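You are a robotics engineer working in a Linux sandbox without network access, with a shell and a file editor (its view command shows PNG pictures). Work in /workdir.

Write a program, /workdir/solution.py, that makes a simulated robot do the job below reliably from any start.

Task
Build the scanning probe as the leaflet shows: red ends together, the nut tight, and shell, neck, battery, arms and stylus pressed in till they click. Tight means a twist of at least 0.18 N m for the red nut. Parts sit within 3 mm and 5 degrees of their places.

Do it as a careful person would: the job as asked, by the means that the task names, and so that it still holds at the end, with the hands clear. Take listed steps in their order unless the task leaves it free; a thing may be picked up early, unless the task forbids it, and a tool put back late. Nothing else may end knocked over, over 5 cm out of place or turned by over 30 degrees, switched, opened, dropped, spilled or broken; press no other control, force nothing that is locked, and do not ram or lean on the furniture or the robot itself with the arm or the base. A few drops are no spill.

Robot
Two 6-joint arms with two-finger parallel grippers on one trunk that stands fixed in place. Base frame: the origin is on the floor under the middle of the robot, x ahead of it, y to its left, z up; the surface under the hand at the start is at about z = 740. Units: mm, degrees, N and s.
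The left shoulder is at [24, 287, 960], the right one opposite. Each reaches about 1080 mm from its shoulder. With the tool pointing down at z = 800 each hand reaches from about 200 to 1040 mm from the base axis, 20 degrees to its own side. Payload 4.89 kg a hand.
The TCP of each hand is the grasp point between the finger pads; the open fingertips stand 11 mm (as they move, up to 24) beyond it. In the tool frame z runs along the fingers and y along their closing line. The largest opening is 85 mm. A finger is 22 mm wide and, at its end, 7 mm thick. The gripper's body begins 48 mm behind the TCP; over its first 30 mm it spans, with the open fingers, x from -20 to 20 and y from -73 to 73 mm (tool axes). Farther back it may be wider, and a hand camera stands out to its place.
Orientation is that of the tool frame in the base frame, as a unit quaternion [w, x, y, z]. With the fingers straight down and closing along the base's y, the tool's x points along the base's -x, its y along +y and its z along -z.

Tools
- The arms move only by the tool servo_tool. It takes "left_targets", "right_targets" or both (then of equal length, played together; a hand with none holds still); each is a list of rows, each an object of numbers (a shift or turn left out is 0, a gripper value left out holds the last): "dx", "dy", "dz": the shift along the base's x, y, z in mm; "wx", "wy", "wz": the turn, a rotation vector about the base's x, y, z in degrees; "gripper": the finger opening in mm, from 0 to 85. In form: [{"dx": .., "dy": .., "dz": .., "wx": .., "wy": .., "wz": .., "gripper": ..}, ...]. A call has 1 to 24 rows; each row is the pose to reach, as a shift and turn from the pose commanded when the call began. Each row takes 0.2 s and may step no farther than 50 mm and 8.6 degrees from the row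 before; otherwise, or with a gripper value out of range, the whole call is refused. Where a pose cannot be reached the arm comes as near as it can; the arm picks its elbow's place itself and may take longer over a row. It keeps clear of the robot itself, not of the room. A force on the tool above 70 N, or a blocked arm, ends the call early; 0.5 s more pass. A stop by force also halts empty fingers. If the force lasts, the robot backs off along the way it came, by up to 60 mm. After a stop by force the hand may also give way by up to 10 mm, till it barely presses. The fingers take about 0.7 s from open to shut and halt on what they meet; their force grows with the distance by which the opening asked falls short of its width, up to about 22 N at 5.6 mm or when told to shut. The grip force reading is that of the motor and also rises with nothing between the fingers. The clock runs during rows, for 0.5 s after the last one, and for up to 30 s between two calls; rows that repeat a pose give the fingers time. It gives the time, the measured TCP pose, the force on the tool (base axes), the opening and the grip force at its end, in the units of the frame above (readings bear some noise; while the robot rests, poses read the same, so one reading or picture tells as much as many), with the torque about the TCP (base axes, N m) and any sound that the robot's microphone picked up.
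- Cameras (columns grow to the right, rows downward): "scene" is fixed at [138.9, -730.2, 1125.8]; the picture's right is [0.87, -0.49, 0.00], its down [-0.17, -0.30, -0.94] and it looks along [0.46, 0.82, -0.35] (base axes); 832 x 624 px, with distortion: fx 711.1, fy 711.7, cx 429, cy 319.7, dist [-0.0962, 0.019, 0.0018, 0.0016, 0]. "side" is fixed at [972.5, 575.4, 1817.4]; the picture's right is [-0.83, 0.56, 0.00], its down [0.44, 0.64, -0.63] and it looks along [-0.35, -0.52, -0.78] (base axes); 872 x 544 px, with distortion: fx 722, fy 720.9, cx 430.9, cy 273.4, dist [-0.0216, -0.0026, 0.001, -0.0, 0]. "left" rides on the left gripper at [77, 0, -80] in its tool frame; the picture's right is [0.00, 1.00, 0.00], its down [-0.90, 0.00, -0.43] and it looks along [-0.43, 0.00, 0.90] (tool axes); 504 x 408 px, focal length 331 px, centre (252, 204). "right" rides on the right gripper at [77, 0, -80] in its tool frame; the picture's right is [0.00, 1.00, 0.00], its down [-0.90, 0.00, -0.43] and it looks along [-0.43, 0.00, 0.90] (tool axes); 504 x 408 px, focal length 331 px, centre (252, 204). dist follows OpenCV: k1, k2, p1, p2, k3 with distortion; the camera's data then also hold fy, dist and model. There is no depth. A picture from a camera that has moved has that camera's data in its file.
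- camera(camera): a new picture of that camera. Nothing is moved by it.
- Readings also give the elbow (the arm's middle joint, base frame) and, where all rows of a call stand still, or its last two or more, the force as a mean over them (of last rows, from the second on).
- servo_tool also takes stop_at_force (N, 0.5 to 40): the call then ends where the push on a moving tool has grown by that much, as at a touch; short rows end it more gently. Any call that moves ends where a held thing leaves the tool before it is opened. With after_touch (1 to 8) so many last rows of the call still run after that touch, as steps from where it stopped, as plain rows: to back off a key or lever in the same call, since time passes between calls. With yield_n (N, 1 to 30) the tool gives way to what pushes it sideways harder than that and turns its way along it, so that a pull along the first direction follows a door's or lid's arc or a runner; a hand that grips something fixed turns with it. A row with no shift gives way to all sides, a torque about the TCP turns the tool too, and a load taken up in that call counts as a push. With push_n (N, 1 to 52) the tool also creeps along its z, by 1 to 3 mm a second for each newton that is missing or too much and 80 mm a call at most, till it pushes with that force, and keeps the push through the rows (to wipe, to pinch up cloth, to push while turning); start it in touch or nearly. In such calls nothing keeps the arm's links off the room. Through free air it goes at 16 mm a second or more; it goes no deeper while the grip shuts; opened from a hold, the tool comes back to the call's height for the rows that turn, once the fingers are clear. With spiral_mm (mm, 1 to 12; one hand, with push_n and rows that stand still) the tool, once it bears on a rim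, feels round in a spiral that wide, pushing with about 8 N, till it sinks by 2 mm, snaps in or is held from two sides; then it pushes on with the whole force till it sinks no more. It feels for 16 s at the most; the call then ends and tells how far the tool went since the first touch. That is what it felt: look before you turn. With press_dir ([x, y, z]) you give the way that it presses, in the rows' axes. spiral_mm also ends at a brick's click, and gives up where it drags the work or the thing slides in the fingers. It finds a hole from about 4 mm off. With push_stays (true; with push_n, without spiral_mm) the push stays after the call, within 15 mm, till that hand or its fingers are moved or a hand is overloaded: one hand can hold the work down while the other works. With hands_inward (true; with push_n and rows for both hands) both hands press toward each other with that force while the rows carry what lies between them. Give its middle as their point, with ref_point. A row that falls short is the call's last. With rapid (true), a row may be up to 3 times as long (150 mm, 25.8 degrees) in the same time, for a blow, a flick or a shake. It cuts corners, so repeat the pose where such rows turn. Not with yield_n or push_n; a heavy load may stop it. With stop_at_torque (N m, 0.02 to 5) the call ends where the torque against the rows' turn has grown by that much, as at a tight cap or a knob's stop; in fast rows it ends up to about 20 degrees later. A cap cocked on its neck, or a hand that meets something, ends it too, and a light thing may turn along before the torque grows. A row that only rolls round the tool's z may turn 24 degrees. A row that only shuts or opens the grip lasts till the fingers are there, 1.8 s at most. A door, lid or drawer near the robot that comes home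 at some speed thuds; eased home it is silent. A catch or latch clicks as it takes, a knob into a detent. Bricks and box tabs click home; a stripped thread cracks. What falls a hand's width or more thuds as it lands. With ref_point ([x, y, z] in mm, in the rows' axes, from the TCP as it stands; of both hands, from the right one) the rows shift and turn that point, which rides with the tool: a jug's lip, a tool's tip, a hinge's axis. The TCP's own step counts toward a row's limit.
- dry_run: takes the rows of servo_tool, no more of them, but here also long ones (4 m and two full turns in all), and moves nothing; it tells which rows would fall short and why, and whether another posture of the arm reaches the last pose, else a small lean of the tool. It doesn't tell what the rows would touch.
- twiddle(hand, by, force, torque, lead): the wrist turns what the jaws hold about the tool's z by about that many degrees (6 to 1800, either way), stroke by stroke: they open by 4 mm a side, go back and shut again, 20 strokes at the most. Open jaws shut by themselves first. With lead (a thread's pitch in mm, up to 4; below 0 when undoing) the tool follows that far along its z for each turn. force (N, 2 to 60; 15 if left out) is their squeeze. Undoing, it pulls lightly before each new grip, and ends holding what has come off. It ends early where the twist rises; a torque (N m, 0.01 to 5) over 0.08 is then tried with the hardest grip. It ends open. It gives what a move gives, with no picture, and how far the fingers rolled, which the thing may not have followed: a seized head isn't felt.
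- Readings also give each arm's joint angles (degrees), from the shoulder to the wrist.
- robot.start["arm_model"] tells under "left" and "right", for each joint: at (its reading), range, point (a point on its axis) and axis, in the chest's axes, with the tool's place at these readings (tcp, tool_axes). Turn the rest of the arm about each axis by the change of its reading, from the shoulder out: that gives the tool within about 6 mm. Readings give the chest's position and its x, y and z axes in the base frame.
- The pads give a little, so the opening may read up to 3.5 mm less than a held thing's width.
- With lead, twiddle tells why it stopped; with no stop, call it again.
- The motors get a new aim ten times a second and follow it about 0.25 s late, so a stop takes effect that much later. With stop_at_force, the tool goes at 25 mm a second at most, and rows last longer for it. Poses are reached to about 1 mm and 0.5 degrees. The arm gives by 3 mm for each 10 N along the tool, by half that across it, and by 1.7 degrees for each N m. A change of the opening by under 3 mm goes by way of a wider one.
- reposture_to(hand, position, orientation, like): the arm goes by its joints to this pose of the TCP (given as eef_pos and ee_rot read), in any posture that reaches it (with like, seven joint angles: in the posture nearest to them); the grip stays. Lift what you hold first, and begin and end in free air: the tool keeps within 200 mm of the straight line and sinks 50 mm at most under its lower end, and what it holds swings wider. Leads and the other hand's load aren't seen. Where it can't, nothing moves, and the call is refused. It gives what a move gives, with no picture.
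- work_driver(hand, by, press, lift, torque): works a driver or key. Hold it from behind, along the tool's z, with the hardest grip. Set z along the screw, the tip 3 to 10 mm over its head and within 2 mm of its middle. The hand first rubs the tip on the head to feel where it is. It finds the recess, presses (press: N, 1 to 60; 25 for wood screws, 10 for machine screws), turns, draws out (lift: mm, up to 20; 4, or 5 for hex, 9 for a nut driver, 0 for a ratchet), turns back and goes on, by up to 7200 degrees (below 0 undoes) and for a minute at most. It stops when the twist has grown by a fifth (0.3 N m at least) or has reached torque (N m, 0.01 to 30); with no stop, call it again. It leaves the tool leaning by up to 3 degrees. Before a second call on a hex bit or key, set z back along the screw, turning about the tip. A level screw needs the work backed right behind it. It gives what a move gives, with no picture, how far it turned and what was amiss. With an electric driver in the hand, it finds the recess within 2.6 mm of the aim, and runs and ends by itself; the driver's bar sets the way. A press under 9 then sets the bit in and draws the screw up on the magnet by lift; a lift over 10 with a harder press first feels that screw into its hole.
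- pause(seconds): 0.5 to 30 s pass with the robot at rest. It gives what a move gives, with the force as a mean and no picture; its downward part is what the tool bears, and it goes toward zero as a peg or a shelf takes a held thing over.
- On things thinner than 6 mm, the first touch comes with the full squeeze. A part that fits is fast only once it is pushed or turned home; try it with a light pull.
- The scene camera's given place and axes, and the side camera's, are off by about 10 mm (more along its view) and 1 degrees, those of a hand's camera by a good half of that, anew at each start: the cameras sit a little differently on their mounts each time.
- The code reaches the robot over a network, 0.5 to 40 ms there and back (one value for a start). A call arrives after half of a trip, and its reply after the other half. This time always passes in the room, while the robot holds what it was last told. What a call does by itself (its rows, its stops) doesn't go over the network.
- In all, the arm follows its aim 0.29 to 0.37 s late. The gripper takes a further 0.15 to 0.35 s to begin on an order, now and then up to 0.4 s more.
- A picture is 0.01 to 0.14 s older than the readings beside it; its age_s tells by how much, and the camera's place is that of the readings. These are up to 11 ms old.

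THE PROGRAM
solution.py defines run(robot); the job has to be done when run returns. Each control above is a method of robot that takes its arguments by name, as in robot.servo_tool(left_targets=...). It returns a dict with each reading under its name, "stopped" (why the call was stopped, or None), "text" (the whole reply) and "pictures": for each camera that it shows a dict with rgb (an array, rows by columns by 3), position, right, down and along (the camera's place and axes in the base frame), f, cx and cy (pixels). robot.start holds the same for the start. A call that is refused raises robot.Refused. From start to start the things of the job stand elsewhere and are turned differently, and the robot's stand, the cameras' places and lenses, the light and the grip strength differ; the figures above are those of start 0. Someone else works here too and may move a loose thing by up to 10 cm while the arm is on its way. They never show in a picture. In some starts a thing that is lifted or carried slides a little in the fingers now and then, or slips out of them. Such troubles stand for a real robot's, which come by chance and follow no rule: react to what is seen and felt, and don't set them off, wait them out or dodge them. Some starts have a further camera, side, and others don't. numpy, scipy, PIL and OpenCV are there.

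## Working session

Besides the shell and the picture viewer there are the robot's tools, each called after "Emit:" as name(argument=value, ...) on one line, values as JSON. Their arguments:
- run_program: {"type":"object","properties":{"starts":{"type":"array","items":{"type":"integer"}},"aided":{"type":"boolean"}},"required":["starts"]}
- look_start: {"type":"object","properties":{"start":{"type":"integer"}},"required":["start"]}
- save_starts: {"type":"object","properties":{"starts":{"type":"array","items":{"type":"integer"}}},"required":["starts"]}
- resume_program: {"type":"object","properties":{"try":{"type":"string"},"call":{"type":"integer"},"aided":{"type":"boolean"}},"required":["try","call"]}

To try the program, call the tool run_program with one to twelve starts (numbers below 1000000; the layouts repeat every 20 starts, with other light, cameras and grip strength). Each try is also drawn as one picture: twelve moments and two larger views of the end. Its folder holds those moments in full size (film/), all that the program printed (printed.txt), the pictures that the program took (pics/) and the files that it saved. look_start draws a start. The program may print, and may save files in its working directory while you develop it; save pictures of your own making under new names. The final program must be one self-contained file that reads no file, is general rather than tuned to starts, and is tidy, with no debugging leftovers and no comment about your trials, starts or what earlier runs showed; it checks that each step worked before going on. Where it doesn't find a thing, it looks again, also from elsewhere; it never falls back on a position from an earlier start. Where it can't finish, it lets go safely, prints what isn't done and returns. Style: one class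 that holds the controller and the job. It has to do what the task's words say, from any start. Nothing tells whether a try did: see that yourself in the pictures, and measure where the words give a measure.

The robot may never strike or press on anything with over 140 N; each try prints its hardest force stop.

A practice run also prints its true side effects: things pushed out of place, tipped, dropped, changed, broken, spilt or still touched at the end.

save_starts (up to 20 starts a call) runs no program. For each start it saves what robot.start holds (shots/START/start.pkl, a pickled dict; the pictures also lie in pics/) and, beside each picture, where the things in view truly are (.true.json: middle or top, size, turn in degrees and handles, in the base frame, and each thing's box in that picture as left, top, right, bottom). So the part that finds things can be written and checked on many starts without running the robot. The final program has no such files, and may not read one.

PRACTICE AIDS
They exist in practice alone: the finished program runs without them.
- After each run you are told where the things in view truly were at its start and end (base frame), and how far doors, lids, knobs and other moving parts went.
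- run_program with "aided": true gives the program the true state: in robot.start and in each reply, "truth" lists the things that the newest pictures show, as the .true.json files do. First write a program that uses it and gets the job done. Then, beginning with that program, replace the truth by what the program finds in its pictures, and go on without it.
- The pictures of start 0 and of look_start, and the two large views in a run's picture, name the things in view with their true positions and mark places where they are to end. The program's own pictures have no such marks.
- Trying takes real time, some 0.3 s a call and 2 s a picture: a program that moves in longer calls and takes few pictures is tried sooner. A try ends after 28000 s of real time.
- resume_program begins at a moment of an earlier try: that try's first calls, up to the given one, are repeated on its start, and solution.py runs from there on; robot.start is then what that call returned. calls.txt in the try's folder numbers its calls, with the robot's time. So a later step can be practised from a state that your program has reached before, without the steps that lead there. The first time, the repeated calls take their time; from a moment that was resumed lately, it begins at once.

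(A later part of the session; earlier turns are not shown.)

```bash
cd /workdir/dev/src; cat d_move.py f_run.py; cat ../logged.py ../wrapper.py ../mk.sh
```

```text
    # ---- Room to move ----

    def chart_table(self, views):
        """Charts the bare table, and guesses a height for all else that isn't a known part."""
        spots = CHART_CORNER + CHART_CELL * np.indices(CHART_SHAPE)[::-1].reshape(2, -1).T
        points = np.c_[spots, np.full(len(spots), TABLE)]
        bare = np.max([self.sample(self.colours(view), self.project(view, points), BARE) for view in views], 0) > 0.5
        known = self.relief(self.loose + self.stands, 25) > 0
        other = cv2.morphologyEx(np.uint8(~bare.reshape(CHART_SHAPE) & ~known), cv2.MORPH_OPEN, np.ones((7, 7)))
        self.open_table = CHART_CELL * cv2.distanceTransform(1 - other, cv2.DIST_L2, 5)
        standing = np.uint8((other > 0) & (np.cumsum(1 - other, 1) > 20))
        inside = CHART_CELL * cv2.distanceTransform(standing, cv2.DIST_L2, 5)
        self.fixtures = np.minimum(30 * standing + 1.7 * inside, 280).astype(np.float32)

    def relief(self, bodies, margin):
        """A chart of the heights over the table of the fixtures and these bodies, each spread by margin."""
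        heights = np.zeros(CHART_SHAPE, np.float32)
        solids = [moved(body.pose, solid.corners) for body in bodies for solid in body.solids + body.stand]
        for corners in sorted(solids, key=lambda corners: corners[:, 2].max()):
            self.paint(heights, (corners[:, :2] - CHART_CORNER) / CHART_CELL, corners[:, 2].max() - TABLE)
        disc = cv2.getStructuringElement(cv2.MORPH_ELLIPSE, (2 * int(margin / CHART_CELL) + 1,) * 2)
        return cv2.dilate(np.maximum(heights, self.fixtures), disc)

    def charted(self, chart, points):
        return self.sample(chart, (points[..., :2] - CHART_CORNER) / CHART_CELL)

    def things(self, *but):
        """All known bodies that rest somewhere."""
        return [body for body in self.loose + self.built + self.stands
                if not any(body is other for other in but + tuple(self.held.values()))]

    @staticmethod
    def arm_span(hand, tool):
        """The yaw that leaves the wrist in the middle of its range, and how much reach the arm has to spare."""
        wrist = moved(tool, WRIST)
        x, y, z = wrist - SHOULDERS[hand]
        out = max(np.hypot(x, y), 135)
        middle = np.degrees(np.arctan2(y, x) + SIDE[hand] * np.arcsin(134 / out))
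        link = 100 * unit(np.array([-tool[2, 2], turned(middle)[:, 0] @ tool[:, 2]]))
        ahead, up = (np.sqrt(out ** 2 - 134 ** 2), z) - link
        stretch, height = np.hypot(ahead, up), wrist[2] - link[1] - TABLE
        return middle, min(816 - stretch, stretch - 150, out - 245, height - 80, wrist[0] - 190)

    def stance(self, hand, tool):
        """A pose as place, lean and yaw, with the yaw counted the way round that the wrist allows."""
        upright, middle = tool @ pose(spin=(0, 180, 0)), self.arm_span(hand, tool)[0]
        _, _, z, w = Rotation.from_matrix(upright[:3, :3]).as_quat()
        yaw = middle + wrapped(2 * np.degrees(np.arctan2(z, w)) - middle)
        return np.r_[tool[:3, 3], spin_of(turned(-yaw) @ upright)[:2], yaw]

    def reliefs(self, *but):
        """Charts of all that is in the way of a hand, with ever wider margins."""
        others = [other for other in self.things(*but) if not any(other.solids is body.stand for body in but)]
        return [self.relief(others, margin) for margin in (0, 5, 10, 15, 20)]

    def ease(self, hand, tool, points, reliefs):
        """Rates a pose by the least that it has to spare: in room round the hand, in reach and at the wrist."""
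        middle, reach = self.arm_span(hand, tool)
        twist = abs(self.stance(hand, tool)[5] - middle)
        points = moved(tool, points)
        room = 5 * sum((points[:, 2] - TABLE > self.charted(relief, points)).all() for relief in reliefs)
        across = max(-SIDE[hand] * tool[1, 3], 0)
        return min(room, (168 - twist) / 2, reach / 2) - twist / 60 - across / 50

    # ---- Moving ----

    def follow(self, hand, poses, gripper=None, **options):
        """Plays one row for each pose; tells why the robot stopped early, if it did."""
        origin, rows = self.aim[hand], []
        for target in poses:
            values = np.r_[target[:3, 3] - origin[:3, 3], spin_of(target @ inv(origin))].tolist()
            rows.append(dict(zip(("dx", "dy", "dz", "wx", "wy", "wz"), values)))
            if gripper is not None:
                rows[-1]["gripper"] = float(np.clip(gripper, 0, 85))
        stopped = self.order("servo_tool", **{hand + "_targets": rows}, **options)
        tool, body = self.tool(hand), self.held[hand]
        if stopped or "out of reach" in self.state["text"] or apart(tool, poses[-1])[0] > 12:
            self.aim = {side: self.tool(side) for side in SIDE}
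        else:
            self.aim[hand] = poses[-1]
        if body:
            body.pose = tool @ body.grip
            if self.opening(hand) < body.width - 2.5 or "left the tool" in (stopped or ""):
                raise RuntimeError(f"the {body.name} has slipped")
        return stopped

    def route(self, hand, goal, shares):
        start, end = self.stance(hand, self.aim[hand]), self.stance(hand, goal)
        return [posed(start + share * (end - start)) for share in shares]

    def glide(self, hand, goal, gripper=None, leeway=8):
        """Moves straight to the goal through free air, easing in and out."""
        way = self.stance(hand, goal) - self.stance(hand, self.aim[hand])
        steps = max(norm(way[:3]) / 42, (norm(way[3:5]) + abs(way[5])) / 7.8, 0.1)
        legs = int(np.ceil(steps / 20.5))
        rows = np.arange(int(np.ceil(steps / legs)) + 2)
        speeds = np.minimum(np.minimum(rows + 1, rows[::-1] + 1), 3)
        for stop in self.route(hand, goal, np.arange(1, legs + 1) / legs):
            if self.follow(hand, self.route(hand, stop, np.r_[np.cumsum(speeds) / speeds.sum(), 1]), gripper):
                raise RuntimeError(f"the {hand} hand was stopped: {self.state['stopped']}")
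            distance, angle = apart(self.tool(hand), stop)
            if distance > leeway or angle > 8:
                raise RuntimeError(f"the {hand} hand can't reach {stop[:3, 3].round()}")
            self.aim[hand] = self.route(hand, self.tool(hand), [0.25])[0]

    def creep(self, hand, goal, guard, step=3.0, gripper=None):
        """Moves slowly to the goal; tells whether a push of guard N stopped it."""
        rows = int(np.clip(np.ceil(apart(self.aim[hand], goal)[0] / step), 1, 21))
        return self.follow(hand, self.route(hand, goal, np.r_[np.arange(1, rows + 1) / rows, 1, 1]), gripper,
                           stop_at_force=guard)

    def grip(self, hand, opening):
        self.follow(hand, [self.aim[hand]], opening)

    def travel(self, hand, goal, gripper=None):
        """Goes to the goal round the shoulder and over all else; a load is kept low for as long as it can be."""
        load, tools = self.held[hand], self.route(hand, goal, np.linspace(0, 1, 31))
        outs = [norm((moved(tool, WRIST) - SHOULDERS[hand])[:2]) for tool in tools]
        if min(outs) + 2 < min(outs[0], outs[-1], 280):
            self.travel(hand, shifted(tools[np.argmin(outs)], (100, 0, 0)), gripper)
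            tools = self.route(hand, goal, np.linspace(0, 1, 31))
        gripper = None if load else gripper
        points = underside(max(self.opening(hand), gripper or 0))
        if load:
            points = np.r_[points, self.outline([self.body(load.name, load.grip)])]
        relief = self.relief(self.things(), 20)
        carried = np.array([moved(tool, points) - UP * tool[2, 3] for tool in tools])
        levels = np.maximum.accumulate((TABLE + 20 + self.charted(relief, carried) - carried[..., 2]).max(1))
        gains = [norm(tool[:2, 3] - tools[0][:2, 3]) * (max(levels[-1], goal[2, 3]) - level)
                 for tool, level in zip(tools, levels)]
        legs = [(goal, levels[-1])]
        if load and max(gains) > 4000:
            legs.insert(0, (at_level(tools[np.argmax(gains)], TABLE), levels[np.argmax(gains)]))
        for end, level in legs:
            if level > self.aim[hand][2, 3] + 4:
                self.glide(hand, at_level(self.aim[hand], level), leeway=50)
            if level > end[2, 3] + 4:
                self.glide(hand, at_level(end, level), gripper, leeway=50)
        self.glide(hand, goal, gripper)

    def park(self, hand):
        goal = pointing((420, 480 * SIDE[hand], 1020), 0)
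        if hand not in self.steadying and apart(self.tool(hand), goal)[0] > 20:
            self.travel(hand, goal, 85)

    def make_way_for(self, hand):
        self.park("left" if hand == "right" else "right")
def run(robot):
    ProbeBuilder(robot).build()
import sys,time,pickle,traceback,importlib,os
import numpy as np
np.set_printoptions(precision=1,suppress=True,linewidth=220)
def make(P):
  pose,inv,spin_of,yaw_of,apart=P.pose,P.inv,P.spin_of,P.yaw_of,P.apart
  def fmt(m): return f"{m[:3,3]} y{yaw_of(m):.1f}"
  def six(m): return f"{m[:3,3]} {spin_of(m)}"
  class Logged(P.ProbeBuilder):
    def __init__(s,robot):
        s.f=open('log.txt','w',buffering=1); s.n=0; s.depth=0; s.target=None; s.t0=time.time(); s.truth=[]; s.seen={}
        pickle.dump({k:v for k,v in robot.start.items()},open('start.pkl','wb'))
        super().__init__(robot)
    def log(s,*a): print(f"{s.state['time']:6.1f}",' '*s.depth,*a,file=s.f)
    def follow(s,hand,poses,gripper=None,**o):
        s.target=(hand,poses[-1],len(poses),gripper); b=s.held[hand]
        if b is not s.carried[0] and (b or hand==s.carried[2]): s.carried=(b,s.state['time'],hand)
        if b and s.drops.get(b.name) and not o and gripper is None and len(poses)>3:
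            k=int((s.drops[b.name][0]-(s.state['time']-s.carried[1]))/0.2)
            if k<len(poses)-2: s.drops[b.name].pop(0); s.drop=(max(k,0),b.width+9); s.log('DROP',b.name,'z',round(poses[max(k,0)][2,3]-740))
        return super().follow(hand,poses,gripper,**o)
    drops={}; drop=None; carried=(None,0,None)
    def order(s,control,**a):
        if s.drop:
            k,w=s.drop; s.drop=None; key=[x for x in a if x.endswith('targets')][0]
            for row in a[key][k:]: row['gripper']=float(w)
            super().order(control,**a); super().order('pause',seconds=0.7); r=super().order(control,**{key:[{'gripper':0.0}]})
        else: r=super().order(control,**a)
        l=s.state
        ex=[x for x in l['text'].split('\n') if not x.startswith(('time','left_','right_','chest','left joints','right joints')) and 'stops so far' not in x]; ex=[x.replace('the force on the tool changed by as much as was asked; the commanded pose','FORCE').replace('out of reach, approached as far as the arm can','REACH')[:150] for x in ex]
        h=s.target[0] if control=='servo_tool' and s.target else a.get('hand','left')
        e=''
        if s.target and control=='servo_tool':
            e=f"n{s.target[2]} g{s.target[3]} err {s.tool(h)[:3,3]-s.target[1][:3,3]} {apart(s.tool(h),s.target[1])[1]:.1f}"
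        st=s.stance(h,s.tool(h)); o=' '.join(f'{k[-5:]}={v:.1f}' for k,v in a.items() if not k.endswith('targets') and k!='hand')
        s.log('.',h[0],control if control!='servo_tool' else '',st[:3],st[3:],e,'F',s.force(h),'T',l[h+'_ft_torque'],'w',l[h+'_width'],o or '',*ex); s.target=None
        return r
    def look(s,hand):
        r=s.listen(s.robot.camera(camera=hand));
        if 'heard' in r['text']: s.log('CAMERA heard',r['text'][-80:])
        Pc=r['pictures'][hand]; s.n+=1
        v=s.view_of(hand,Pc); v.n=s.n; s.truth=r.get('truth',[])
        B=lambda L:[(b.name,b.pose,bool(b.stand),getattr(b,'grip',None)) for b in L]
        pickle.dump(dict(hand=hand,picture=Pc,state={k:x for k,x in s.state.items() if k!='pictures'},mount=s.mount,err=dict(s.mount_error),tint=dict(s.tint),loose=B(s.loose),built=B(s.built),held={h:B([b])[0] for h,b in s.held.items() if b},truth=s.truth),open(f'v{s.n:03d}.pkl','wb'))
        for t in s.truth:
            nm=t['name']; c=np.array(t['centre']); old=s.seen.setdefault(nm,[])
            if not any(np.linalg.norm(c-o)<4 for o in old):
                if old and len(s.built)<9 and (nm!='target arm' or len(old)>3) or t.get('tilt',0)>5: s.log('TRUTH',nm,c,t['yaw'],'tilt',t.get('tilt'))
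                old.append(c)
        T={t['name'].split()[-1]:t for t in s.truth}
        s.log('LOOK',s.n,hand,*([f"{k} {T[k]['centre']} {T[k]['yaw']}" for k in ('shell','neck','hub','nut') if k in T] if len(s.built)>8 else [])); return v
    def fit(s,views,bodies,*a,**k):
        b0=bodies[0].pose; r=super().fit(views,bodies,*a,**k)
        if not s.quiet: s.log('fit',getattr(views[0],'n',0),bodies[0].name,len(bodies),f'{r:.2f}',fmt(bodies[0].pose),'d',six(inv(b0)@bodies[0].pose))
        return r
    quiet=0
    def search(s,views,bodies,*a):
        s.quiet+=1; m=super().search(views,bodies,*a); s.quiet-=1
        s.log('search',bodies[0].name,f'{m.score:.2f}',*((fmt(m.bodies[0].pose),'up',m.bodies[0].pose[2,:3]) if m.bodies else ())); return m
    def calibrate(s,*a):
        s.quiet+=1; super().calibrate(*a); s.quiet-=1
    def refind(s,view,bodies,*a,**k):
        b0=bodies[0].pose; s.quiet+=1; r=super().refind(view,bodies,*a,**k); s.quiet-=1
        if not s.quiet: s.log('refind',getattr(view,'n',0),bodies[0].name,f'{r:.2f}',fmt(bodies[0].pose),'d',six(inv(b0)@bodies[0].pose))
        return r
    def make_out(s,views,body,spot,others):
        s.quiet+=1; m=super().make_out(views,body,spot,others); s.quiet-=1
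        s.log('make_out',body.name,spot,f'{m.score:.2f}',fmt(m.bodies[0].pose),'up',m.bodies[0].pose[2,:3]); return m
    def fit_best(s,view,bodies,*a,**k):
        b0=bodies[0].pose; s.quiet+=1; r=super().fit_best(view,bodies,*a,**k); s.quiet-=1
        if not s.quiet: s.log('fit',getattr(view[0],'n',0),bodies[0].name,len(bodies),f'{r:.2f}',fmt(bodies[0].pose),'d',bodies[0].pose[:3,3]-b0[:3,3],spin_of(inv(b0)@bodies[0].pose))
        return r
    def plan_rescue(s,body):
        w=super().plan_rescue(body); s.log('rescue',body.name,w.hand,f'{w.ease:.1f}',fmt(w.rest),'up',w.rest[2,:3],'->',w.lie[2,:3]); return w
    def adjust_mount(s,hand,traces):
        super().adjust_mount(hand,traces); e=np.concatenate([s.residuals(t,pose())[0][t.weight>0.3] for t in traces])
        s.log('mount',hand,len(traces),s.mount_error[hand][:3,3],np.round(spin_of(s.mount_error[hand]),2).tolist(),'med',round(float(np.median(np.abs(e))),2))
    def plan(s,body,*a,**k):
        w=super().plan(body,*a,**k); s.log('plan',body.name,w.hand,f'{w.ease:.1f}',fmt(w.rest),fmt(w.seat)); return w
    def chart_table(s,views):
        super().chart_table(views); import cv2
        cv2.imwrite('chart.png',np.uint8(np.clip(np.dstack([s.relief(s.loose,0)*2,s.fixtures,s.open_table]),0,255)))
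  def wrap(name):
    def f(s,*a,**k):
        tag=' '.join(str(getattr(x,'name',x)) for x in a if isinstance(x,(str,int,float)) or hasattr(x,'name'))
        s.log('>',name,tag); s.depth+=1
        try: r=getattr(P.ProbeBuilder,name)(s,*a,**k)
        except Exception as e:
            s.log('!',name,repr(e)); raise
        finally: s.depth-=1
        if isinstance(r,(bool,float,np.floating,np.bool_)): s.log('<',name,r if isinstance(r,(bool,np.bool_)) else round(float(r),2))
        return r
    setattr(Logged,name,f)
  skip={'plan_rescue','calibrate','look','fit','search','refind','adjust_mount','plan','chart_table','order','follow'}
  src=open(P.__file__).read(); job=src[src.index('# ---- Getting to know'):]
  import re
  for name in re.findall(r'\n    def (\w+)\(self',job):
    if name not in skip|{'part','over','join','things','crown','work_frame','off_table','twist','leave_stand','release_work','steady_hub','insist','sightings','let_go'}: wrap(name)
  return Logged
def run(robot,job='build'):
    import shutil; shutil.copy('/workdir/dev/probe.py','probe_used.py'); sys.path.insert(0,os.getcwd())
    P=importlib.import_module('probe_used'); b=make(P)(robot)
    n=int(os.getcwd().split('start')[-1]) if 'start' in os.getcwd() else 0
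    if 5000<=n<6000:
        rng=np.random.default_rng(n); b.drops={k:[rng.uniform(2.5,9)] for k in P.KINDS if rng.random()<0.55}; b.log(b.drops)
    try: getattr(b,job)() if isinstance(job,str) else job(b,P)
    except Exception as e:
        b.log(traceback.format_exc()); print('FAILED',repr(e))
    print('t',b.state['time'],'real',round(time.time()-b.t0),'built',len(b.built),{x:b.sounds.count(x) for x in set(b.sounds)},'twist',round(float(b.twist()),1))
import sys; sys.path.insert(0,'/workdir/dev')
import logged
def run(robot): logged.run(robot)
#!/bin/sh
cd /workdir/dev/src
{ cat a_head.py; echo; echo; cat c_class.py; for f in b_see.py d_move.py e_job.py; do [ -f $f ] && { echo; cat $f; }; done; [ -f f_run.py ] && { echo; echo; cat f_run.py; }; } > ../probe.py
```

```bash
cd /workdir/dev/src; sed -n 1,300p e_job.py
```

```text
    # ---- Getting to know the table ----

    def look_round(self, hand, stations):
        self.make_way_for(hand)
        views = []
        for x, y in stations:
            self.travel(hand, pointing((x, y * SIDE[hand], 1050), 0, 14), 85)
            views.append(self.look(hand))
        return views

    def look_about(self, hand, spot, turns=(120, 0, -120)):
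        """Close pictures of a spot from three sides."""
        self.release_work()
        self.make_way_for(hand)
        over = pointing((*spot, TABLE + max(145, 45 + self.charted(self.relief(self.things(), 110), spot))), 0)
        views = []
        for turn in turns:
            self.travel(hand, pointing(over[:3, 3], turn + self.arm_span(hand, over)[0]), 85)
            views.append(self.look(hand))
        return views

    @staticmethod
    def hands_for(spot):
        """Both hands, first the one on the spot's side."""
        return sorted(SIDE, key=lambda hand: -SIDE[hand] * spot[1])

    def survey(self):
        """Finds all parts, the cameras' true places and the free table."""
        views, groups, self.loose = [], [], []
        for hand in SIDE:
            views += self.look_round(hand, STATIONS)
            self.learn_tint(hand, views[-4:])
        for name, part in KINDS.items():
            pattern = [self.body(name, rest, on_stand=True) for rest in part.rests]
            match = self.search(views, pattern, self.loose)
            for hand in SIDE:
                if match.score < LIKELY:
                    views += self.look_round(hand, FURTHER_STATIONS)
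                    match = self.search(views[-4:], pattern, self.loose)
            if match.score < LIKELY:
                raise RuntimeError(f"the {name} can't be found")
            self.loose += match.bodies
            groups.append(match)
        self.chart_table(views)
        for hand in ("right", "left"):
            self.calibrate(hand, views)
        self.fixtures = np.zeros_like(self.fixtures)
        for view in views:
            view.colours = None
        for match in groups:
            self.refind(match.views[0], match.bodies, self.things(*match.bodies), 18)
        self.chart_table(views)

    def calibrate(self, hand, views):
        """Looks at a cluster of parts from three sides to find where the hand's camera truly sits."""
        spots = grid(np.arange(420, 700, 20), np.arange(0, 300, 20) * SIDE[hand])
        middles = np.array([body.pose[:2, 3] for body in self.loose if body.kind.sides < 12 and not body.stand])
        spot = spots[np.exp(-(norm(spots[:, None] - middles, axis=2) / 80) ** 2).sum(1).argmax()]
        views = [view for view in views if view.hand == hand] + self.look_about(hand, spot, (80, 0, -80))
        near = [body for body in self.loose if norm(body.pose[:2, 3] - spot) < 170 and body.name != "neck"]
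        marks = self.placed(near, pose())
        for span in (36, 12, 5):
            traces = []
            for view in views:
                for body, mark in zip(near, marks):
                    copy, others = self.placed([mark], pose()), self.things(body)
                    if len(self.trace(view, mark, others).points) > 30 and self.refind(view, copy, others, span) > SURE:
                        traces += self.measure([view], copy, others, 2)
                        traces[-1].body = mark
            if not traces:
                raise RuntimeError(f"the {hand} camera shows none of the parts")
            self.adjust_mount(hand, traces)

    def sightings(self, spot, patterns, others):
        """Looks from high over the spot, then all over the table; yields the best match of each look."""
        hands, station = self.hands_for(spot), (np.clip(spot[0], 400, 720), np.clip(abs(spot[1]), 0, 440))
        self.release_work()
        for hand, stations in [(hands[0], [station])] + list(product(hands, (STATIONS, FURTHER_STATIONS))):
            views = self.look_round(hand, stations)
            yield max((self.search(views, pattern, others) for pattern in patterns), key=score)

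    def look_for(self, body):
        """Finds a part that has fallen or been moved, and makes out how it lies."""
        self.leave_stand(body)
        others, haunts, body.haunts = self.things(body), [self.middle([body])] + body.haunts, []
        for sighting in self.sightings(haunts[0], [[lie] for lie in self.lies(body)], others):
            for spot in ([self.middle(sighting.bodies)] if sighting.score > 0.6 * LIKELY else []) + haunts:
                hand = self.hands_for(spot)[0]
                if self.arm_span(hand, pointing((*spot, TABLE + 150), 0))[1] > 0:
                    match = self.make_out(self.look_about(hand, spot), body, spot, others)
                    if match.score > LIKELY:
                        body.pose, body.astray = match.bodies[0].pose, False
                        return
            haunts = []
        raise RuntimeError(f"the {body.name} can't be found")

    def look_for_work(self):
        base = self.built[0]
        pattern = self.placed(self.built, inv(turned(yaw_of(base.pose), base.pose[:3, 3])))
        for sighting in self.sightings(base.pose[:2, 3], [pattern], self.things(*self.built)):
            if sighting.score > LIKELY:
                for body, found in zip(self.built, sighting.bodies):
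                    body.pose, body.astray = found.pose, False
                return
        raise RuntimeError("the probe can't be found")

    # ---- Picking up and setting down ----

    def plan(self, body, seat):
        """The easiest way to take the body to its seat: a hand, a grasp, and a pose of the body at either end."""
        turns = [turned(360 * side / body.kind.sides) for side in range(body.kind.sides)]
        reliefs, ways = self.reliefs(body), []
        for hand in ("right",) if body.kind.way_in[0] else SIDE:
            for grasp in body.kind.grasps:
                grasp = self.off_table(grasp, [body.pose])
                points, rated = underside(grasp.width + 14), []
                for end in (body.pose, seat):
                    eases = [self.ease(hand, end @ turn @ grasp.pose, points, reliefs) for turn in turns]
                    rated.append((max(eases), end @ turns[np.argmax(eases)]))
                (pick_ease, rest), (seat_ease, goal) = rated
                ways.append(Record(hand=hand, grasp=grasp, rest=rest, seat=goal, open=pick_ease > 0,
                                   ease=min(pick_ease, seat_ease) + 0.2 * (pick_ease + seat_ease)))
        return max(ways, key=lambda way: way.ease)

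    def plan_rescue(self, body):
        """The best way to take up a body that lies badly, and to tip it toward upright by up to a quarter turn."""
        bulk = max((solid.corners for solid in body.solids), key=lambda corners: np.ptp(corners, axis=0).prod())
        middle = moved(body.pose, bulk.min(0) + np.ptp(bulk, axis=0) / 2)
        middle[2] = max(middle[2], moved(body.pose, bulk)[:, 2].max() - 35)
        tilt, reliefs, ways = np.degrees(np.arccos(np.clip(body.pose[2, 2], 0, 1))), self.reliefs(body), []
        extents = np.ptp(self.outline([self.body(body.name, pose())]), axis=0)
        for index, sign in product(range(3), (1, -1)):
            axis, width = sign * body.pose[:3, index], np.ptp(bulk[:, index])
            for turn in (0, tilt) if abs(axis[2]) < 0.3 and extents[index] < min(width + 9, 60) else ():
                lie = self.resting(body, pose(spin=axis * turn) @ body.pose)
                tool = pointing(middle, np.degrees(np.arctan2(-axis[0], axis[1])), -0.3 * turn)
                grasp = Record(pose=inv(body.pose) @ tool @ pose((0, 0, 6 - finger_reach(width))), width=width)
                grasp = self.off_table(grasp, [body.pose, shifted(lie, UP * TABLE)])
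                gain = 2 * lie[2, 2] + lie[2, 0] / 2 + turn / 90
                for hand in SIDE:
                    ease = self.ease(hand, body.pose @ grasp.pose, underside(width + 14), reliefs)
                    ways.append(Record(hand=hand, grasp=grasp, rest=body.pose, lie=lie,
                                       ease=ease + 30 * gain + 200 * (ease > 0)))
        return max(ways, key=lambda way: way.ease)

    @staticmethod
    def off_table(grasp, rests):
        """The grasp, drawn back as far as the fingertips need to clear the table at these poses of the body."""
        corners, back = [(side * 12, 0, finger_reach(grasp.width)) for side in (1, -1)], 0
        for tool in (rest @ grasp.pose for rest in rests):
            back = max(back, (TABLE + 0.3 - moved(tool, corners)[:, 2].min()) / -tool[2, 2])
        return Record(pose=grasp.pose @ pose((0, 0, -back)), width=grasp.width)

    def over(self, tool, bodies, gap):
        """The tool pose raised till its fingertips are this far over the bodies."""
        return at_level(tool, self.outline(bodies)[:, 2].max() + gap + 15)

    def pick_up(self, body, seat):
        """Takes the body, measuring it from just above first, and notes the way that it is to be carried."""
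        for _ in range(10):
            if body.astray:
                self.look_for(body)
            way = self.plan(body, seat) if self.upright(body) else None
            rescue = not (way and way.open)
            if rescue:
                self.release_work()
                way = self.plan_rescue(body)
            hand, body.pose = way.hand, way.rest
            self.make_way_for(hand)
            self.travel(hand, self.over(body.pose @ way.grasp.pose, [body], 25), 85)
            view, others = self.look(hand), self.things(body)
            self.discount(view, others)
            body.astray = self.refind(view, [body], others, 12) < LIKELY
            if body.astray or (np.array(apart(way.rest, body.pose)) > (12, 10)).any():
                continue
            body.haunts = [self.middle([body]), seat[:2, 3]]
            if self.take(hand, body, way.grasp):
                if not rescue:
                    body.way = way
                    return
                self.set_down(hand, self.free_place(hand, way.lie))
        raise RuntimeError(f"the {body.name} can't be picked up")

    def take(self, hand, body, grasp):
        """Goes down round the body, grips it and lifts it a little; tells whether that worked."""
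        goal = body.pose @ grasp.pose
        above = self.over(goal, [body], 12)
        self.glide(hand, above, grasp.width + 14)
        if not self.creep(hand, goal, 8, step=5):
            self.grip(hand, 0)
            if -3.5 < self.opening(hand) - grasp.width < 2 + grasp.width / 10:
                miss = inv(self.tool(hand)) @ goal
                body.grip = pose(miss[:3, 3] * (1, 0, 1), spin_of(miss) * (0, 1, 0)) @ inv(grasp.pose)
                self.held[hand], body.width, body.way = body, self.opening(hand), None
                body.home = body.pose if body.stand else None
                self.leave_stand(body)
                self.creep(hand, shifted(goal, UP * 15), 15, step=5)
                return True
            self.grip(hand, grasp.width + 14)
        self.glide(hand, at_level(self.tool(hand), above[2, 3] + 15))
        return False

    def leave_stand(self, body):
        if body.stand:
            self.stands.append(Record(name="stand", pose=body.pose, solids=body.stand, stand=[]))
            body.stand = []

    def check_grip(self, view, body):
        """Measures how the body sits in the fingers; all but a thin one would show it if they had slid down."""
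        body.pose = view.tool @ body.grip
        slides = [pose(-UP * slide) for slide in (2.5, 5, 7.5, 10) if body.width > 6]
        self.fit_best([view], [body], slides, IN_FINGERS, frame=view.tool, favour=1.25)
        body.grip = inv(view.tool) @ body.pose

    def free_place(self, hand, lie):
        """A pose like lie for the held body, on bare table near the hand and within easy reach of both hands."""
        body, spots = self.held[hand], grid(np.arange(340, 760, 15), np.arange(-360, 360, 15))
        radius = norm(self.outline([self.body(body.name, lie)])[:, :2], axis=1).max()
        spare = [cKDTree(self.outline(self.things())[:, :2]).query(spots)[0], self.charted(self.open_table, spots)]
        spare += [norm(spots - other.pose[:2, 3], axis=1) - 110 for other in self.built[:1]]
        for shoulder in SHOULDERS.values():
            out = norm(spots - shoulder[:2], axis=1)
            spare += [out - 300, 900 - out]
        ratings = np.minimum(np.min(spare, 0) - radius, 60) - norm(spots - body.pose[:2, 3], axis=1) / 12
        reliefs, points, places = self.reliefs(), underside(body.width + 14), []
        tall = self.relief(self.things(), 140)
        for index in np.argsort(-ratings)[:120:6]:
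            for yaw in range(0, 360, 20):
                place = turned(yaw, (*spots[index], TABLE)) @ lie
                tool = place @ inv(body.grip)
                wrist = moved(tool, WRIST)
                eases = [self.ease(hand, tool, points, reliefs), wrist[2] - TABLE - 70 - self.charted(tall, wrist)]
                if body.kind.way_in[0]:
                    eases.append(self.ease("right", shifted(place @ body.kind.grasps[0].pose, UP * 8), points, reliefs))
                places.append((min(eases) + ratings[index] / 4 + 50 * (min(eases) > 0), place))
        return max(places, key=lambda place: place[0])[1]

    def set_down(self, hand, place):
        body = self.held[hand]
        goal = place @ inv(body.grip)
        self.travel(hand, shifted(goal, UP * 15))
        self.creep(hand, shifted(goal, -UP), 6, step=2)
        self.let_go(hand, UP)
        body.pose = place

    def put_aside(self, hand):
        """Sets the held body down; one that could roll away goes back on its stand."""
        body = self.held[hand]
        if body.kind.way_in[0] and body.home is not None:
            self.set_down(hand, body.home)
            body.stand = body.kind.stand
        else:
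            self.set_down(hand, self.free_place(hand, self.resting(body, body.pose)))

    def let_go(self, hand, way=None):
        """Opens the hand and draws it back, along its fingers unless a way is given."""
        self.held[hand] = None
        self.steadying.discard(hand)
        self.grip(hand, self.opening(hand) + 12)
        self.glide(hand, shifted(self.aim[hand], 65 * (-self.aim[hand][:3, 2] if way is None else way)), leeway=25)

    # ---- Keeping track of the work ----

    def part(self, name):
        return next(body for body in self.loose if body.name == name)

    def join(self, body, seat):
        """Counts the body as built in, at this pose on the base."""
        self.loose = [other for other in self.loose if other is not body]
        self.built.append(body)
        body.seat = seat
        body.pose = self.work_frame(body.name) @ seat

    def crown(self):
        """The hub and what it carries: these can turn a little on the neck."""
        return [body for body in self.built if body.name in ("hub", "nut", "arm")]

    def work_frame(self, name="base"):
        """The frame in which the seat of this kind of part is given."""
        anchor = self.crown()[0] if name in ("nut", "arm") else self.built[0]
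        return anchor.pose @ inv(anchor.seat)

    def twist(self):
        """How far the hub is turned out of line with the base."""
        return yaw_of(inv(self.work_frame()) @ self.work_frame("arm")) if self.crown() else 0

    def find_work(self, hand, slack=ON_TABLE):
        """Measures, from where the hand is, what it holds and where the work stands."""
        view, crown, twist = self.look(hand), self.crown(), self.twist()
        if self.held[hand]:
            self.check_grip(view, self.held[hand])
        trunk = [body for body in self.built if body not in crown]
        others = self.things(*self.built) + [body for body in self.held.values() if body]
        share = self.fit_best([view], trunk, [], slack, others + crown)
        if share < 0.55 and slack is ON_TABLE:
            copies = self.placed(trunk, pose())
            self.refind(view, copies, others + crown, 15)
            share = self.fit_best([view], trunk, [copies[0].pose @ inv(trunk[0].pose)], slack, others + crown)
        if crown:
            motion = self.work_frame() @ crown[0].seat @ turned(twist) @ inv(crown[0].pose)
```

```bash
cd /workdir/dev/src; sed -n 300,600p e_job.py
```

```text
            motion = self.work_frame() @ crown[0].seat @ turned(twist) @ inv(crown[0].pose)
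            for body in crown:
                body.pose = motion @ body.pose
            self.fit_best([view], crown, [], ON_PEG, others + trunk)
        if share < LIKELY and not self.steadying:
            self.built[0].astray = True
            raise RuntimeError("the probe isn't where it was")
        return view

    def proud(self, view, body):
        """How far the picture shows a built-in body to stand out of its seat; infinite if it isn't there."""
        copy, place = self.placed([body], pose()), self.work_frame(body.name) @ body.seat
        outward = -place[:3, :3] @ body.kind.way_in
        motions = [pose(outward * step) for step in (-3, 3, 6, 9)]
        share = self.fit_best([view], copy, motions, IN_SOCKET, self.things(body), favour=1.25)
        return (copy[0].pose[:3, 3] - place[:3, 3]) @ outward if share > 0.3 else np.inf

    def sits(self, hand, body, within):
        """Tells whether the body is seen so near its seat, from where the hand is or else from close by."""
        if self.proud(self.find_work(hand), body) < within:
            return True
        return np.median([self.proud(view, body) for view in self.look_about(hand, self.middle([body]))]) < within

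    def hold_work(self, hand, grasp, width, frame="base"):
        """Grips the work at a pose that is given in one of its frames."""
        self.make_way_for(hand)
        self.travel(hand, self.work_frame(frame) @ grasp @ pose((0, 0, -60)), 85)
        self.find_work(hand)
        goal = self.work_frame(frame) @ grasp
        self.glide(hand, goal @ pose((0, 0, -40)), width + 14)
        self.steadying.add(hand)
        if not self.creep(hand, goal, 6, step=5):
            self.grip(hand, 0)
        if abs(self.opening(hand) - width) > 3:
            raise RuntimeError("the probe can't be held")

    def release_work(self):
        for hand in sorted(self.steadying):
            self.let_go(hand)

    def steady_hub(self):
        """Has the left hand hold the hub, leaving the side toward the right hand free."""
        if "left" not in self.steadying:
            facing = 90 * round((-90 - yaw_of(self.work_frame())) / 90)
            grasp = turned(facing, (NECK_X, 0, 0)) @ pointing((-22, 0, HUB_Z + 5 + finger_reach(46)), 0)
            self.hold_work("left", grasp, 46, "arm")

    def hold_shell(self, turns=()):
        """Grips the shell near its nose, with the hand that can best turn the work by these motions."""
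        self.release_work()
        covered = sum(body.name == "arm" for body in self.built) == 4
        grasp = SHELL_FROM_THE_FRONT if covered else SHELL_FROM_ABOVE
        reliefs, points = self.reliefs(*self.built), underside(70)
        hand = max(SIDE, key=lambda hand: 3 * SIDE[hand] + min(
            self.ease(hand, self.work_frame() @ turn @ grasp, points, reliefs) for turn in (pose(), *turns)))
        self.hold_work(hand, grasp, 56)
        return hand

    def turn_work(self, yaw):
        """Turns the work on the table till it has this yaw."""
        for _ in range(4):
            turn = np.clip(wrapped(yaw - yaw_of(self.work_frame())), -100, 100)
            if abs(turn) < 15:
                return
            phases = np.linspace(0, np.pi, int(abs(turn) / 4.8) + 4)[1:]
            turns = [turned(turn * (1 - np.cos(phase)) / 2) for phase in phases]
            hand = self.hold_shell(turns)
            frame, start = self.work_frame(), self.aim[hand]
            self.follow(hand, [frame @ step @ inv(frame) @ start for step in turns])
            for body in self.built:
                body.pose = self.aim[hand] @ inv(start) @ body.pose
            self.let_go(hand)
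            self.find_work(hand)
        raise RuntimeError("the probe can't be turned")

    # ---- Putting together ----

    def choose_site(self, base):
        """A pose for the base with room round it, within easy reach of both hands."""
        spots = grid(np.arange(320, 700, 10), np.arange(-200, 260, 10))
        parts = cKDTree(self.outline(self.things(base))[:, :2])
        lanes = [np.linspace(body.pose[:2, 3], body.pose[:2, 3] - (220, 0), 12)
                 for body in self.loose if body.kind.way_in[0]]
        spare = [self.charted(self.open_table, spots) - 100, cKDTree(np.concatenate(lanes)).query(spots)[0] - 150,
                 150 - self.charted(self.relief([], 110), spots)]
        for shoulder in SHOULDERS.values():
            out = norm(spots - shoulder[:2], axis=1)
            spare += [out - 380, 850 - out]
        sites = []
        for yaw in (270, 240, 210, 180):
            along = turned(yaw)[:2, 0]
            room = [parts.query(spots + step * along)[0] - 60 for step in (-45, -15, 15, 45)]
            rating = np.minimum(np.min(spare + room, 0), 45) + np.minimum(np.min(spare, 0), 60) / 10
            sites.append((rating.max() + 12 * (yaw == 270), turned(yaw, (*spots[rating.argmax()], TABLE))))
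        return max(sites, key=lambda site: site[0])[1]

    def set_base(self):
        if not self.built:
            base = self.part("base")
            if base not in self.held.values():
                self.pick_up(base, self.choose_site(base))
            self.set_down(base.way.hand, base.way.seat)
            self.join(base, pose())
            self.find_work(base.way.hand)

    def feel_in(self, hand, goal, way, depth):
        """Tries the socket at the goal, then round about it; returns the hand's free load once past the rim."""
        across, catches = unit(np.cross(way, goal[:3, 1])), self.catches()
        for sideways, up in FEELERS:
            aim = shifted(goal, sideways * goal[:3, 1] + up * across)
            self.creep(hand, shifted(aim, -way * (depth + 3)), 6, step=4)
            free = self.force(hand)
            blocked = self.creep(hand, shifted(aim, -way * (depth - 3.5)), 6, step=2)
            if self.catches() > catches or not blocked and (free - self.force(hand)) @ way < 3:
                return free
        return None

    def press(self, hand, goal, way, free, catches=0):
        """Pushes on, harder when it sticks, till so many catches hold or, with none due, till it bears at the goal."""
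        force, limit = (4, 11) if catches else (2, 7)
        short = np.inf
        for _ in range(14):
            before, short = short, (goal[:3, 3] - self.tool(hand)[:3, 3]) @ way
            push = self.force(hand) - free
            aside, pushing = (push - (push @ way) * way) / (3 * STIFFNESS), -push @ way
            force += 2.3 * (short > before - 0.7 and (pushing > 1 or bool(self.state["stopped"])))
            if (self.catches() >= catches if catches else short < 1.2 and pushing > 1) or force > limit or short < -8:
                break
            ahead = max((force - pushing) / STIFFNESS + max(short, 0) * (pushing < 2.5), 1.2 * (pushing < 1))
            self.creep(hand, shifted(self.aim[hand], aside + way * ahead), max(force - pushing, 0) + 3, step=2)
        push = self.force(hand) - free
        self.follow(hand, [shifted(self.aim[hand], (push + (push @ way) * way) / (2 * STIFFNESS))] * 2)
        return short

    def press_anew(self, hand, goal, way, free, catches):
        """Draws back and presses again; the stylus is left in place meanwhile, as the fingers may meet the nose."""
        body, back = self.held[hand], -3.5 * way
        if body and body.name == "stylus":
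            self.grip(hand, body.width + 5)
            self.creep(hand, shifted(self.aim[hand], back), 7, step=2)
            self.grip(hand, 0)
            body.grip = inv(self.tool(hand)) @ shifted(body.pose, -back)
            return self.press(hand, shifted(goal, back), way, free, catches)
        self.creep(hand, shifted(self.aim[hand], back), 7, step=2)
        return self.press(hand, goal, way, free, catches)

    def insert(self, hand, body, seat):
        """Measures the held body and the work in one picture, and puts the body in; tells whether it went home."""
        part, place = body.kind, self.work_frame(body.name) @ seat
        inward = place[:3, :3] @ part.way_in
        self.glide(hand, shifted(place @ inv(body.grip), -inward * (part.clear + 15)) @ pose((0, part.peek, 0)))
        self.find_work(hand, UNTOUCHED if body.name == "stylus" else ON_TABLE)
        place = self.work_frame(body.name) @ seat
        goal, inward = place @ inv(body.grip), place[:3, :3] @ part.way_in
        if part.clear > part.depth:
            self.glide(hand, shifted(goal, -inward * (part.clear + 8)))
        snaps, catches = self.sounds.count("snap"), self.catches() + 1
        free = self.feel_in(hand, goal, inward, part.depth)
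        if free is not None and part.clicks:
            short = self.press(hand, goal, inward, free, catches)
            if self.catches() < catches and short < 2.5:
                short = self.press_anew(hand, goal, inward, free, catches)
            if self.catches() >= catches or self.sounds.count("snap") > snaps and short < 2.5:
                return True
        elif free is not None:
            rise = (THREAD + 1) * (body.name == "nut")
            if self.press(hand, shifted(goal, -inward * rise), inward, free) + rise < part.depth - 2.5:
                return True
        self.creep(hand, shifted(goal, -inward * (part.clear + 15)), 12, step=5)
        return False

    def install(self, name, seat):
        """Takes a part of this kind to its seat, puts it in and checks that it sits there."""
        if any(body.name == name and apart(body.seat, seat)[0] < 1 for body in self.built):
            return
        body, level = self.part(name), KINDS[name].way_in[0]
        if body not in self.held.values():
            if level:
                self.turn_work(90 - yaw_of(seat))
            if level and not body.astray:
                self.steady_hub()
            self.pick_up(body, self.work_frame(name) @ seat)
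            body.seat = inv(self.work_frame(name)) @ body.way.seat
        if level:
            self.steady_hub()
        hand, lead = body.way.hand, pose(-body.kind.way_in * (body.kind.clear + 15 + 90 * level))
        self.travel(hand, self.work_frame(name) @ body.seat @ lead @ inv(body.grip) @ pose((0, body.kind.peek, 0)))
        if not any(self.insert(hand, body, body.seat) for _ in range(2)):
            self.put_aside(hand)
            raise RuntimeError(f"the {name} doesn't go home")
        self.let_go(hand)
        self.join(body, body.seat)
        rise = THREAD * (name == "nut")
        body.pose = shifted(body.pose, UP * rise)
        if not self.sits(hand, body, rise + 3.5):
            self.loose.append(self.built.pop())
            body.astray = True
            raise RuntimeError(f"the {name} doesn't sit in its place")

    def mend(self):
        """Presses the shell home again if a catch has been heard to let go."""
        due = sum(body.kind.clicks for body in self.built)
        if self.catches() < due:
            hand = self.hold_shell()
            if self.catches() < due:
                self.press_anew(hand, self.aim[hand], -UP, self.force(hand), due)
            self.let_go(hand)
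            self.find_work(hand)
        if self.catches() < due:
            raise RuntimeError("a catch has let go")

    def tighten_nut(self):
        """The right hand holds the shell while the left one runs the nut down and makes it tight."""
        nut = self.built[-1]
        self.turn_work(270)
        self.hold_work("right", SHELL_FROM_THE_FRONT, 56)
        top = pointing(nut.pose[:3, 3] + UP * (4.5 + finger_reach(27)), -20)
        self.travel("left", shifted(top, UP * 45), 41)
        self.creep("left", top, 6, step=5)
        self.steadying.add("left")
        for _ in range(5):
            stopped = self.order("twiddle", hand="left", by=1800, lead=PITCH, torque=0.26)
            self.aim = {hand: self.tool(hand) for hand in SIDE}
            if stopped:
                break
        nut.pose = self.work_frame("nut") @ nut.seat
        self.release_work()
        if "rose to the torque" not in (stopped or "") or not self.sits("left", nut, 2):
            raise RuntimeError("the nut isn't tight")

    # ---- The job ----

    def recover(self, keep_hold):
        """Notes what has slipped, lets go of the work and finds that again if need be."""
        for hand, body in self.held.items():
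            if body:
                self.held[hand] = None
                self.grip(hand, 0)
                if self.opening(hand) < 1.5:
                    body.astray = True
                    continue
                sound = abs(self.opening(hand) - body.width) < 1
                self.held[hand], body.width = body, self.opening(hand)
                if not (keep_hold and sound and body.way):
                    self.put_aside(hand)
        self.release_work()
        if self.built and self.built[0].astray:
            self.look_for_work()

    def insist(self, step, *arguments):
        """Carries out a step, and begins it anew after a mishap; tells whether it got done."""
        for attempt in range(5):
            try:
                if attempt:
                    self.recover(keep_hold=attempt == 1)
                step(*arguments)
                return True
            except (RuntimeError, self.robot.Refused) as mishap:
                print(f"Mishap: {mishap}.")
        return False

    def withdraw(self):
        self.recover(keep_hold=False)
        for hand in ("right", "left"):
            self.park(hand)

    def build(self):
        steps = [("finding the parts", self.survey), ("the base", self.set_base)]
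        steps += [(f"the {name}", self.install, name, KINDS[name].seats[0])
                  for name in ("laser", "board", "camera", "shell", "neck", "battery", "hub", "nut")]
        steps += [("tightening the nut", self.tighten_nut)]
        steps += [(f"the {name}", self.install, name, seat) for name in ("arm", "stylus") for seat in KINDS[name].seats]
        while steps and self.insist(*steps[0][1:]):
            steps.pop(0)
            self.insist(self.mend)
        self.insist(self.withdraw)
        print("Not done: " + ", ".join(step[0] for step in steps) + "." if steps else "The probe is built.")
```

```bash
cd /workdir; sh dev/mk.sh; cp -r dev/src dev/src_v4; cp dev/probe.py solution.py
```

```text
(no output)
```

Emit:
run_program(starts=[146,147,148,149], aided=false)

```text
start 146: the program ran to its end; ended at 961 s after 432 calls; force stops 0; side effects: none; picture: runs/018_start146/film.png
truly, at the start (base frame, mm): scanner base middle [803.0, 263.0, 755.0], turned -3.0 degrees; laser module middle [708.0, 91.0, 755.0], turned 152.0 degrees; camera module middle [810.0, 345.0, 755.0], turned -15.0 degrees; circuit board middle [690.0, 302.0, 759.0], turned -90.0 degrees; target hub middle [676.0, -324.0, 751.0], turned -8.0 degrees; scanner shell middle [546.0, 118.0, 765.0], turned 57.0 degrees; scanner neck middle [653.0, -48.0, 790.0], turned -96.0 degrees; grey battery middle [743.0, 173.0, 753.0], turned -66.0 degrees; red nut middle [564.0, -6.0, 748.0], turned -106.0 degrees; probe stylus middle [684.0, -236.0, 764.0], turned -90.0 degrees; target arm middle [802.0, -55.0, 763.0], turned -90.0 degrees; target arm middle [802.0, -105.0, 763.0], turned -90.0 degrees; target arm middle [802.0, -156.0, 763.0], turned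 -90.0 degrees; target arm middle [802.0, -206.0, 763.0], turned -90.0 degrees; battery carton middle [980.0, 480.0, 770.0], turned -84.0 degrees
truly, at the end (base frame, mm): scanner base middle [514.0, 247.0, 755.0], turned -89.0 degrees; laser module middle [512.0, 290.0, 776.0], turned -111.0 degrees; camera module middle [515.0, 205.0, 776.0], turned 91.0 degrees; circuit board middle [513.0, 246.0, 777.0], turned -89.0 degrees; target hub middle [513.0, 279.0, 874.0], turned 91.0 degrees; scanner shell middle [514.0, 239.0, 782.0], turned -89.0 degrees; scanner neck middle [513.0, 279.0, 849.0], turned 1.0 degrees; grey battery middle [514.0, 212.0, 812.0], turned 91.0 degrees; red nut middle [513.0, 279.0, 893.0], turned -64.0 degrees; probe stylus middle [516.0, 131.0, 780.0], turned 1.0 degrees; target arm middle [571.0, 280.0, 874.0], turned 91.0 degrees; target arm middle [512.0, 336.0, 874.0], turned -179.0 degrees; target arm middle [456.0, 278.0, 874.0], turned -89.0 degrees; target arm middle [514.0, 221.0, 874.0], turned 1.0 degrees
The probe is built.

start 147: the program ran to its end; ended at 987 s after 457 calls; force stops 0; side effects: none; picture: runs/018_start147/film.png
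truly, at the start (base frame, mm): scanner base middle [472.0, -132.0, 755.0], turned 50.0 degrees; laser module middle [610.0, -139.0, 755.0], turned 93.0 degrees; camera module middle [469.0, 192.0, 755.0], turned 68.0 degrees; circuit board middle [540.0, 152.0, 759.0], turned -90.0 degrees; target hub middle [444.0, -342.0, 751.0], turned 75.0 degrees; scanner shell middle [600.0, 24.0, 765.0], turned 84.0 degrees; scanner neck middle [690.0, 61.0, 790.0], turned 54.0 degrees; grey battery middle [728.0, -17.0, 753.0], turned -170.0 degrees; red nut middle [741.0, -127.0, 748.0], turned -20.0 degrees; probe stylus middle [534.0, -386.0, 764.0], turned -90.0 degrees; target arm middle [652.0, -204.0, 763.0], turned -90.0 degrees; target arm middle [652.0, -254.0, 763.0], turned -90.0 degrees; target arm middle [652.0, -306.0, 763.0], turned -90.0 degrees; target arm middle [652.0, -356.0, 763.0], turned -90.0 degrees; battery carton middle [830.0, 330.0, 770.0], turned -84.0 degrees; scanner leaflet middle [895.0, -37.0, 873.0], turned -88.0 degrees
truly, at the end (base frame, mm): scanner base middle [436.0, 11.0, 755.0], turned -89.0 degrees; laser module middle [435.0, 54.0, 776.0], turned 66.0 degrees; camera module middle [438.0, -31.0, 776.0], turned 1.0 degrees; circuit board middle [436.0, 12.0, 777.0], turned -89.0 degrees; target hub middle [435.0, 44.0, 874.0], turned 91.0 degrees; scanner shell middle [436.0, 3.0, 782.0], turned -89.0 degrees; scanner neck middle [435.0, 43.0, 849.0], turned 91.0 degrees; grey battery middle [437.0, -24.0, 812.0], turned -88.0 degrees; red nut middle [435.0, 43.0, 893.0], turned -75.0 degrees; probe stylus middle [439.0, -105.0, 780.0], turned 1.0 degrees; target arm middle [493.0, 45.0, 874.0], turned 91.0 degrees;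 target arm middle [434.0, 101.0, 874.0], turned -179.0 degrees; target arm middle [378.0, 43.0, 874.0], turned -89.0 degrees; target arm middle [436.0, -14.0, 874.0], turned 1.0 degrees
The probe is built.

start 148: the program ran to its end; ended at 982 s after 448 calls; force stops 0; side effects: none; picture: runs/018_start148/film.png
truly, at the start (base frame, mm): scanner base middle [479.0, -128.0, 755.0], turned -28.0 degrees; laser module middle [689.0, 229.0, 755.0], turned 145.0 degrees; camera module middle [410.0, 207.0, 755.0], turned -11.0 degrees; circuit board middle [540.0, 252.0, 759.0], turned -90.0 degrees; target hub middle [545.0, -392.0, 751.0], turned 136.0 degrees; scanner shell middle [467.0, 360.0, 765.0], turned -150.0 degrees; scanner neck middle [550.0, -17.0, 790.0], turned -166.0 degrees; grey battery middle [553.0, 68.0, 753.0], turned 156.0 degrees; red nut middle [418.0, 124.0, 748.0], turned 156.0 degrees; probe stylus middle [534.0, -286.0, 764.0], turned -90.0 degrees; target arm middle [652.0, -104.0, 763.0], turned -90.0 degrees; target arm middle [652.0, -154.0, 763.0], turned -90.0 degrees; target arm middle [652.0, -206.0, 763.0], turned -90.0 degrees; target arm middle [652.0, -256.0, 763.0], turned -90.0 degrees; module carton middle [850.0, -420.0, 770.0], turned -95.0 degrees; scanner leaflet middle [917.0, 23.0, 873.0], turned -94.0 degrees
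truly, at the end (base frame, mm): scanner base middle [686.0, 81.0, 755.0], turned -91.0 degrees; laser module middle [686.0, 124.0, 776.0], turned 146.0 degrees; camera module middle [686.0, 39.0, 776.0], turned -91.0 degrees; circuit board middle [685.0, 81.0, 777.0], turned -90.0 degrees; target hub middle [686.0, 113.0, 874.0], turned 180.0 degrees; scanner shell middle [686.0, 73.0, 782.0], turned -91.0 degrees; scanner neck middle [686.0, 113.0, 849.0], turned 180.0 degrees; grey battery middle [685.0, 46.0, 812.0], turned -90.0 degrees; red nut middle [686.0, 113.0, 893.0], turned 155.0 degrees; probe stylus middle [685.0, -35.0, 780.0], turned -1.0 degrees; target arm middle [744.0, 113.0, 874.0], turned 90.0 degrees; target arm middle [686.0, 171.0, 874.0], turned 180.0 degrees; target arm middle [629.0, 113.0, 874.0], turned -90.0 degrees; target arm middle [686.0, 56.0, 874.0], turned 0.0 degrees
Mishap: the nut has slipped.
The probe is built.

start 149: the program ran to its end; ended at 923 s after 426 calls; force stops 0; side effects: none; picture: runs/018_start149/film.png
truly, at the start (base frame, mm): scanner base middle [481.0, -55.0, 755.0], turned -5.0 degrees; laser module middle [664.0, 131.0, 755.0], turned -142.0 degrees; camera module middle [553.0, 196.0, 755.0], turned 121.0 degrees; circuit board middle [490.0, 202.0, 759.0], turned -90.0 degrees; target hub middle [432.0, -202.0, 751.0], turned -3.0 degrees; scanner shell middle [347.0, 71.0, 765.0], turned 96.0 degrees; scanner neck middle [690.0, 8.0, 790.0], turned -172.0 degrees; grey battery middle [558.0, 40.0, 753.0], turned 36.0 degrees; red nut middle [693.0, -358.0, 748.0], turned -31.0 degrees; probe stylus middle [484.0, -336.0, 764.0], turned -90.0 degrees; target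 arm middle [602.0, -154.0, 763.0], turned -90.0 degrees; target arm middle [602.0, -204.0, 763.0], turned -90.0 degrees; target arm middle [602.0, -256.0, 763.0], turned -90.0 degrees; target arm middle [602.0, -306.0, 763.0], turned -90.0 degrees; module carton middle [800.0, -470.0, 770.0], turned -95.0 degrees; scanner leaflet middle [849.0, -98.0, 873.0], turned -90.0 degrees
truly, at the end (base frame, mm): scanner base middle [444.0, 62.0, 755.0], turned -89.0 degrees; laser module middle [442.0, 105.0, 776.0], turned -171.0 degrees; camera module middle [445.0, 21.0, 776.0], turned 2.0 degrees; circuit board middle [443.0, 62.0, 777.0], turned -88.0 degrees; target hub middle [443.0, 94.0, 874.0], turned 1.0 degrees; scanner shell middle [444.0, 54.0, 782.0], turned -89.0 degrees; scanner neck middle [443.0, 94.0, 849.0], turned -179.0 degrees; grey battery middle [444.0, 27.0, 812.0], turned 91.0 degrees; red nut middle [443.0, 94.0, 893.0], turned -26.0 degrees; probe stylus middle [446.0, -54.0, 780.0], turned 1.0 degrees; target arm middle [500.0, 95.0, 874.0], turned 91.0 degrees; target arm middle [442.0, 152.0, 874.0], turned -179.0 degrees; target arm middle [385.0, 93.0, 874.0], turned -89.0 degrees; target arm middle [444.0, 37.0, 874.0], turned 1.0 degrees
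The probe is built.
```

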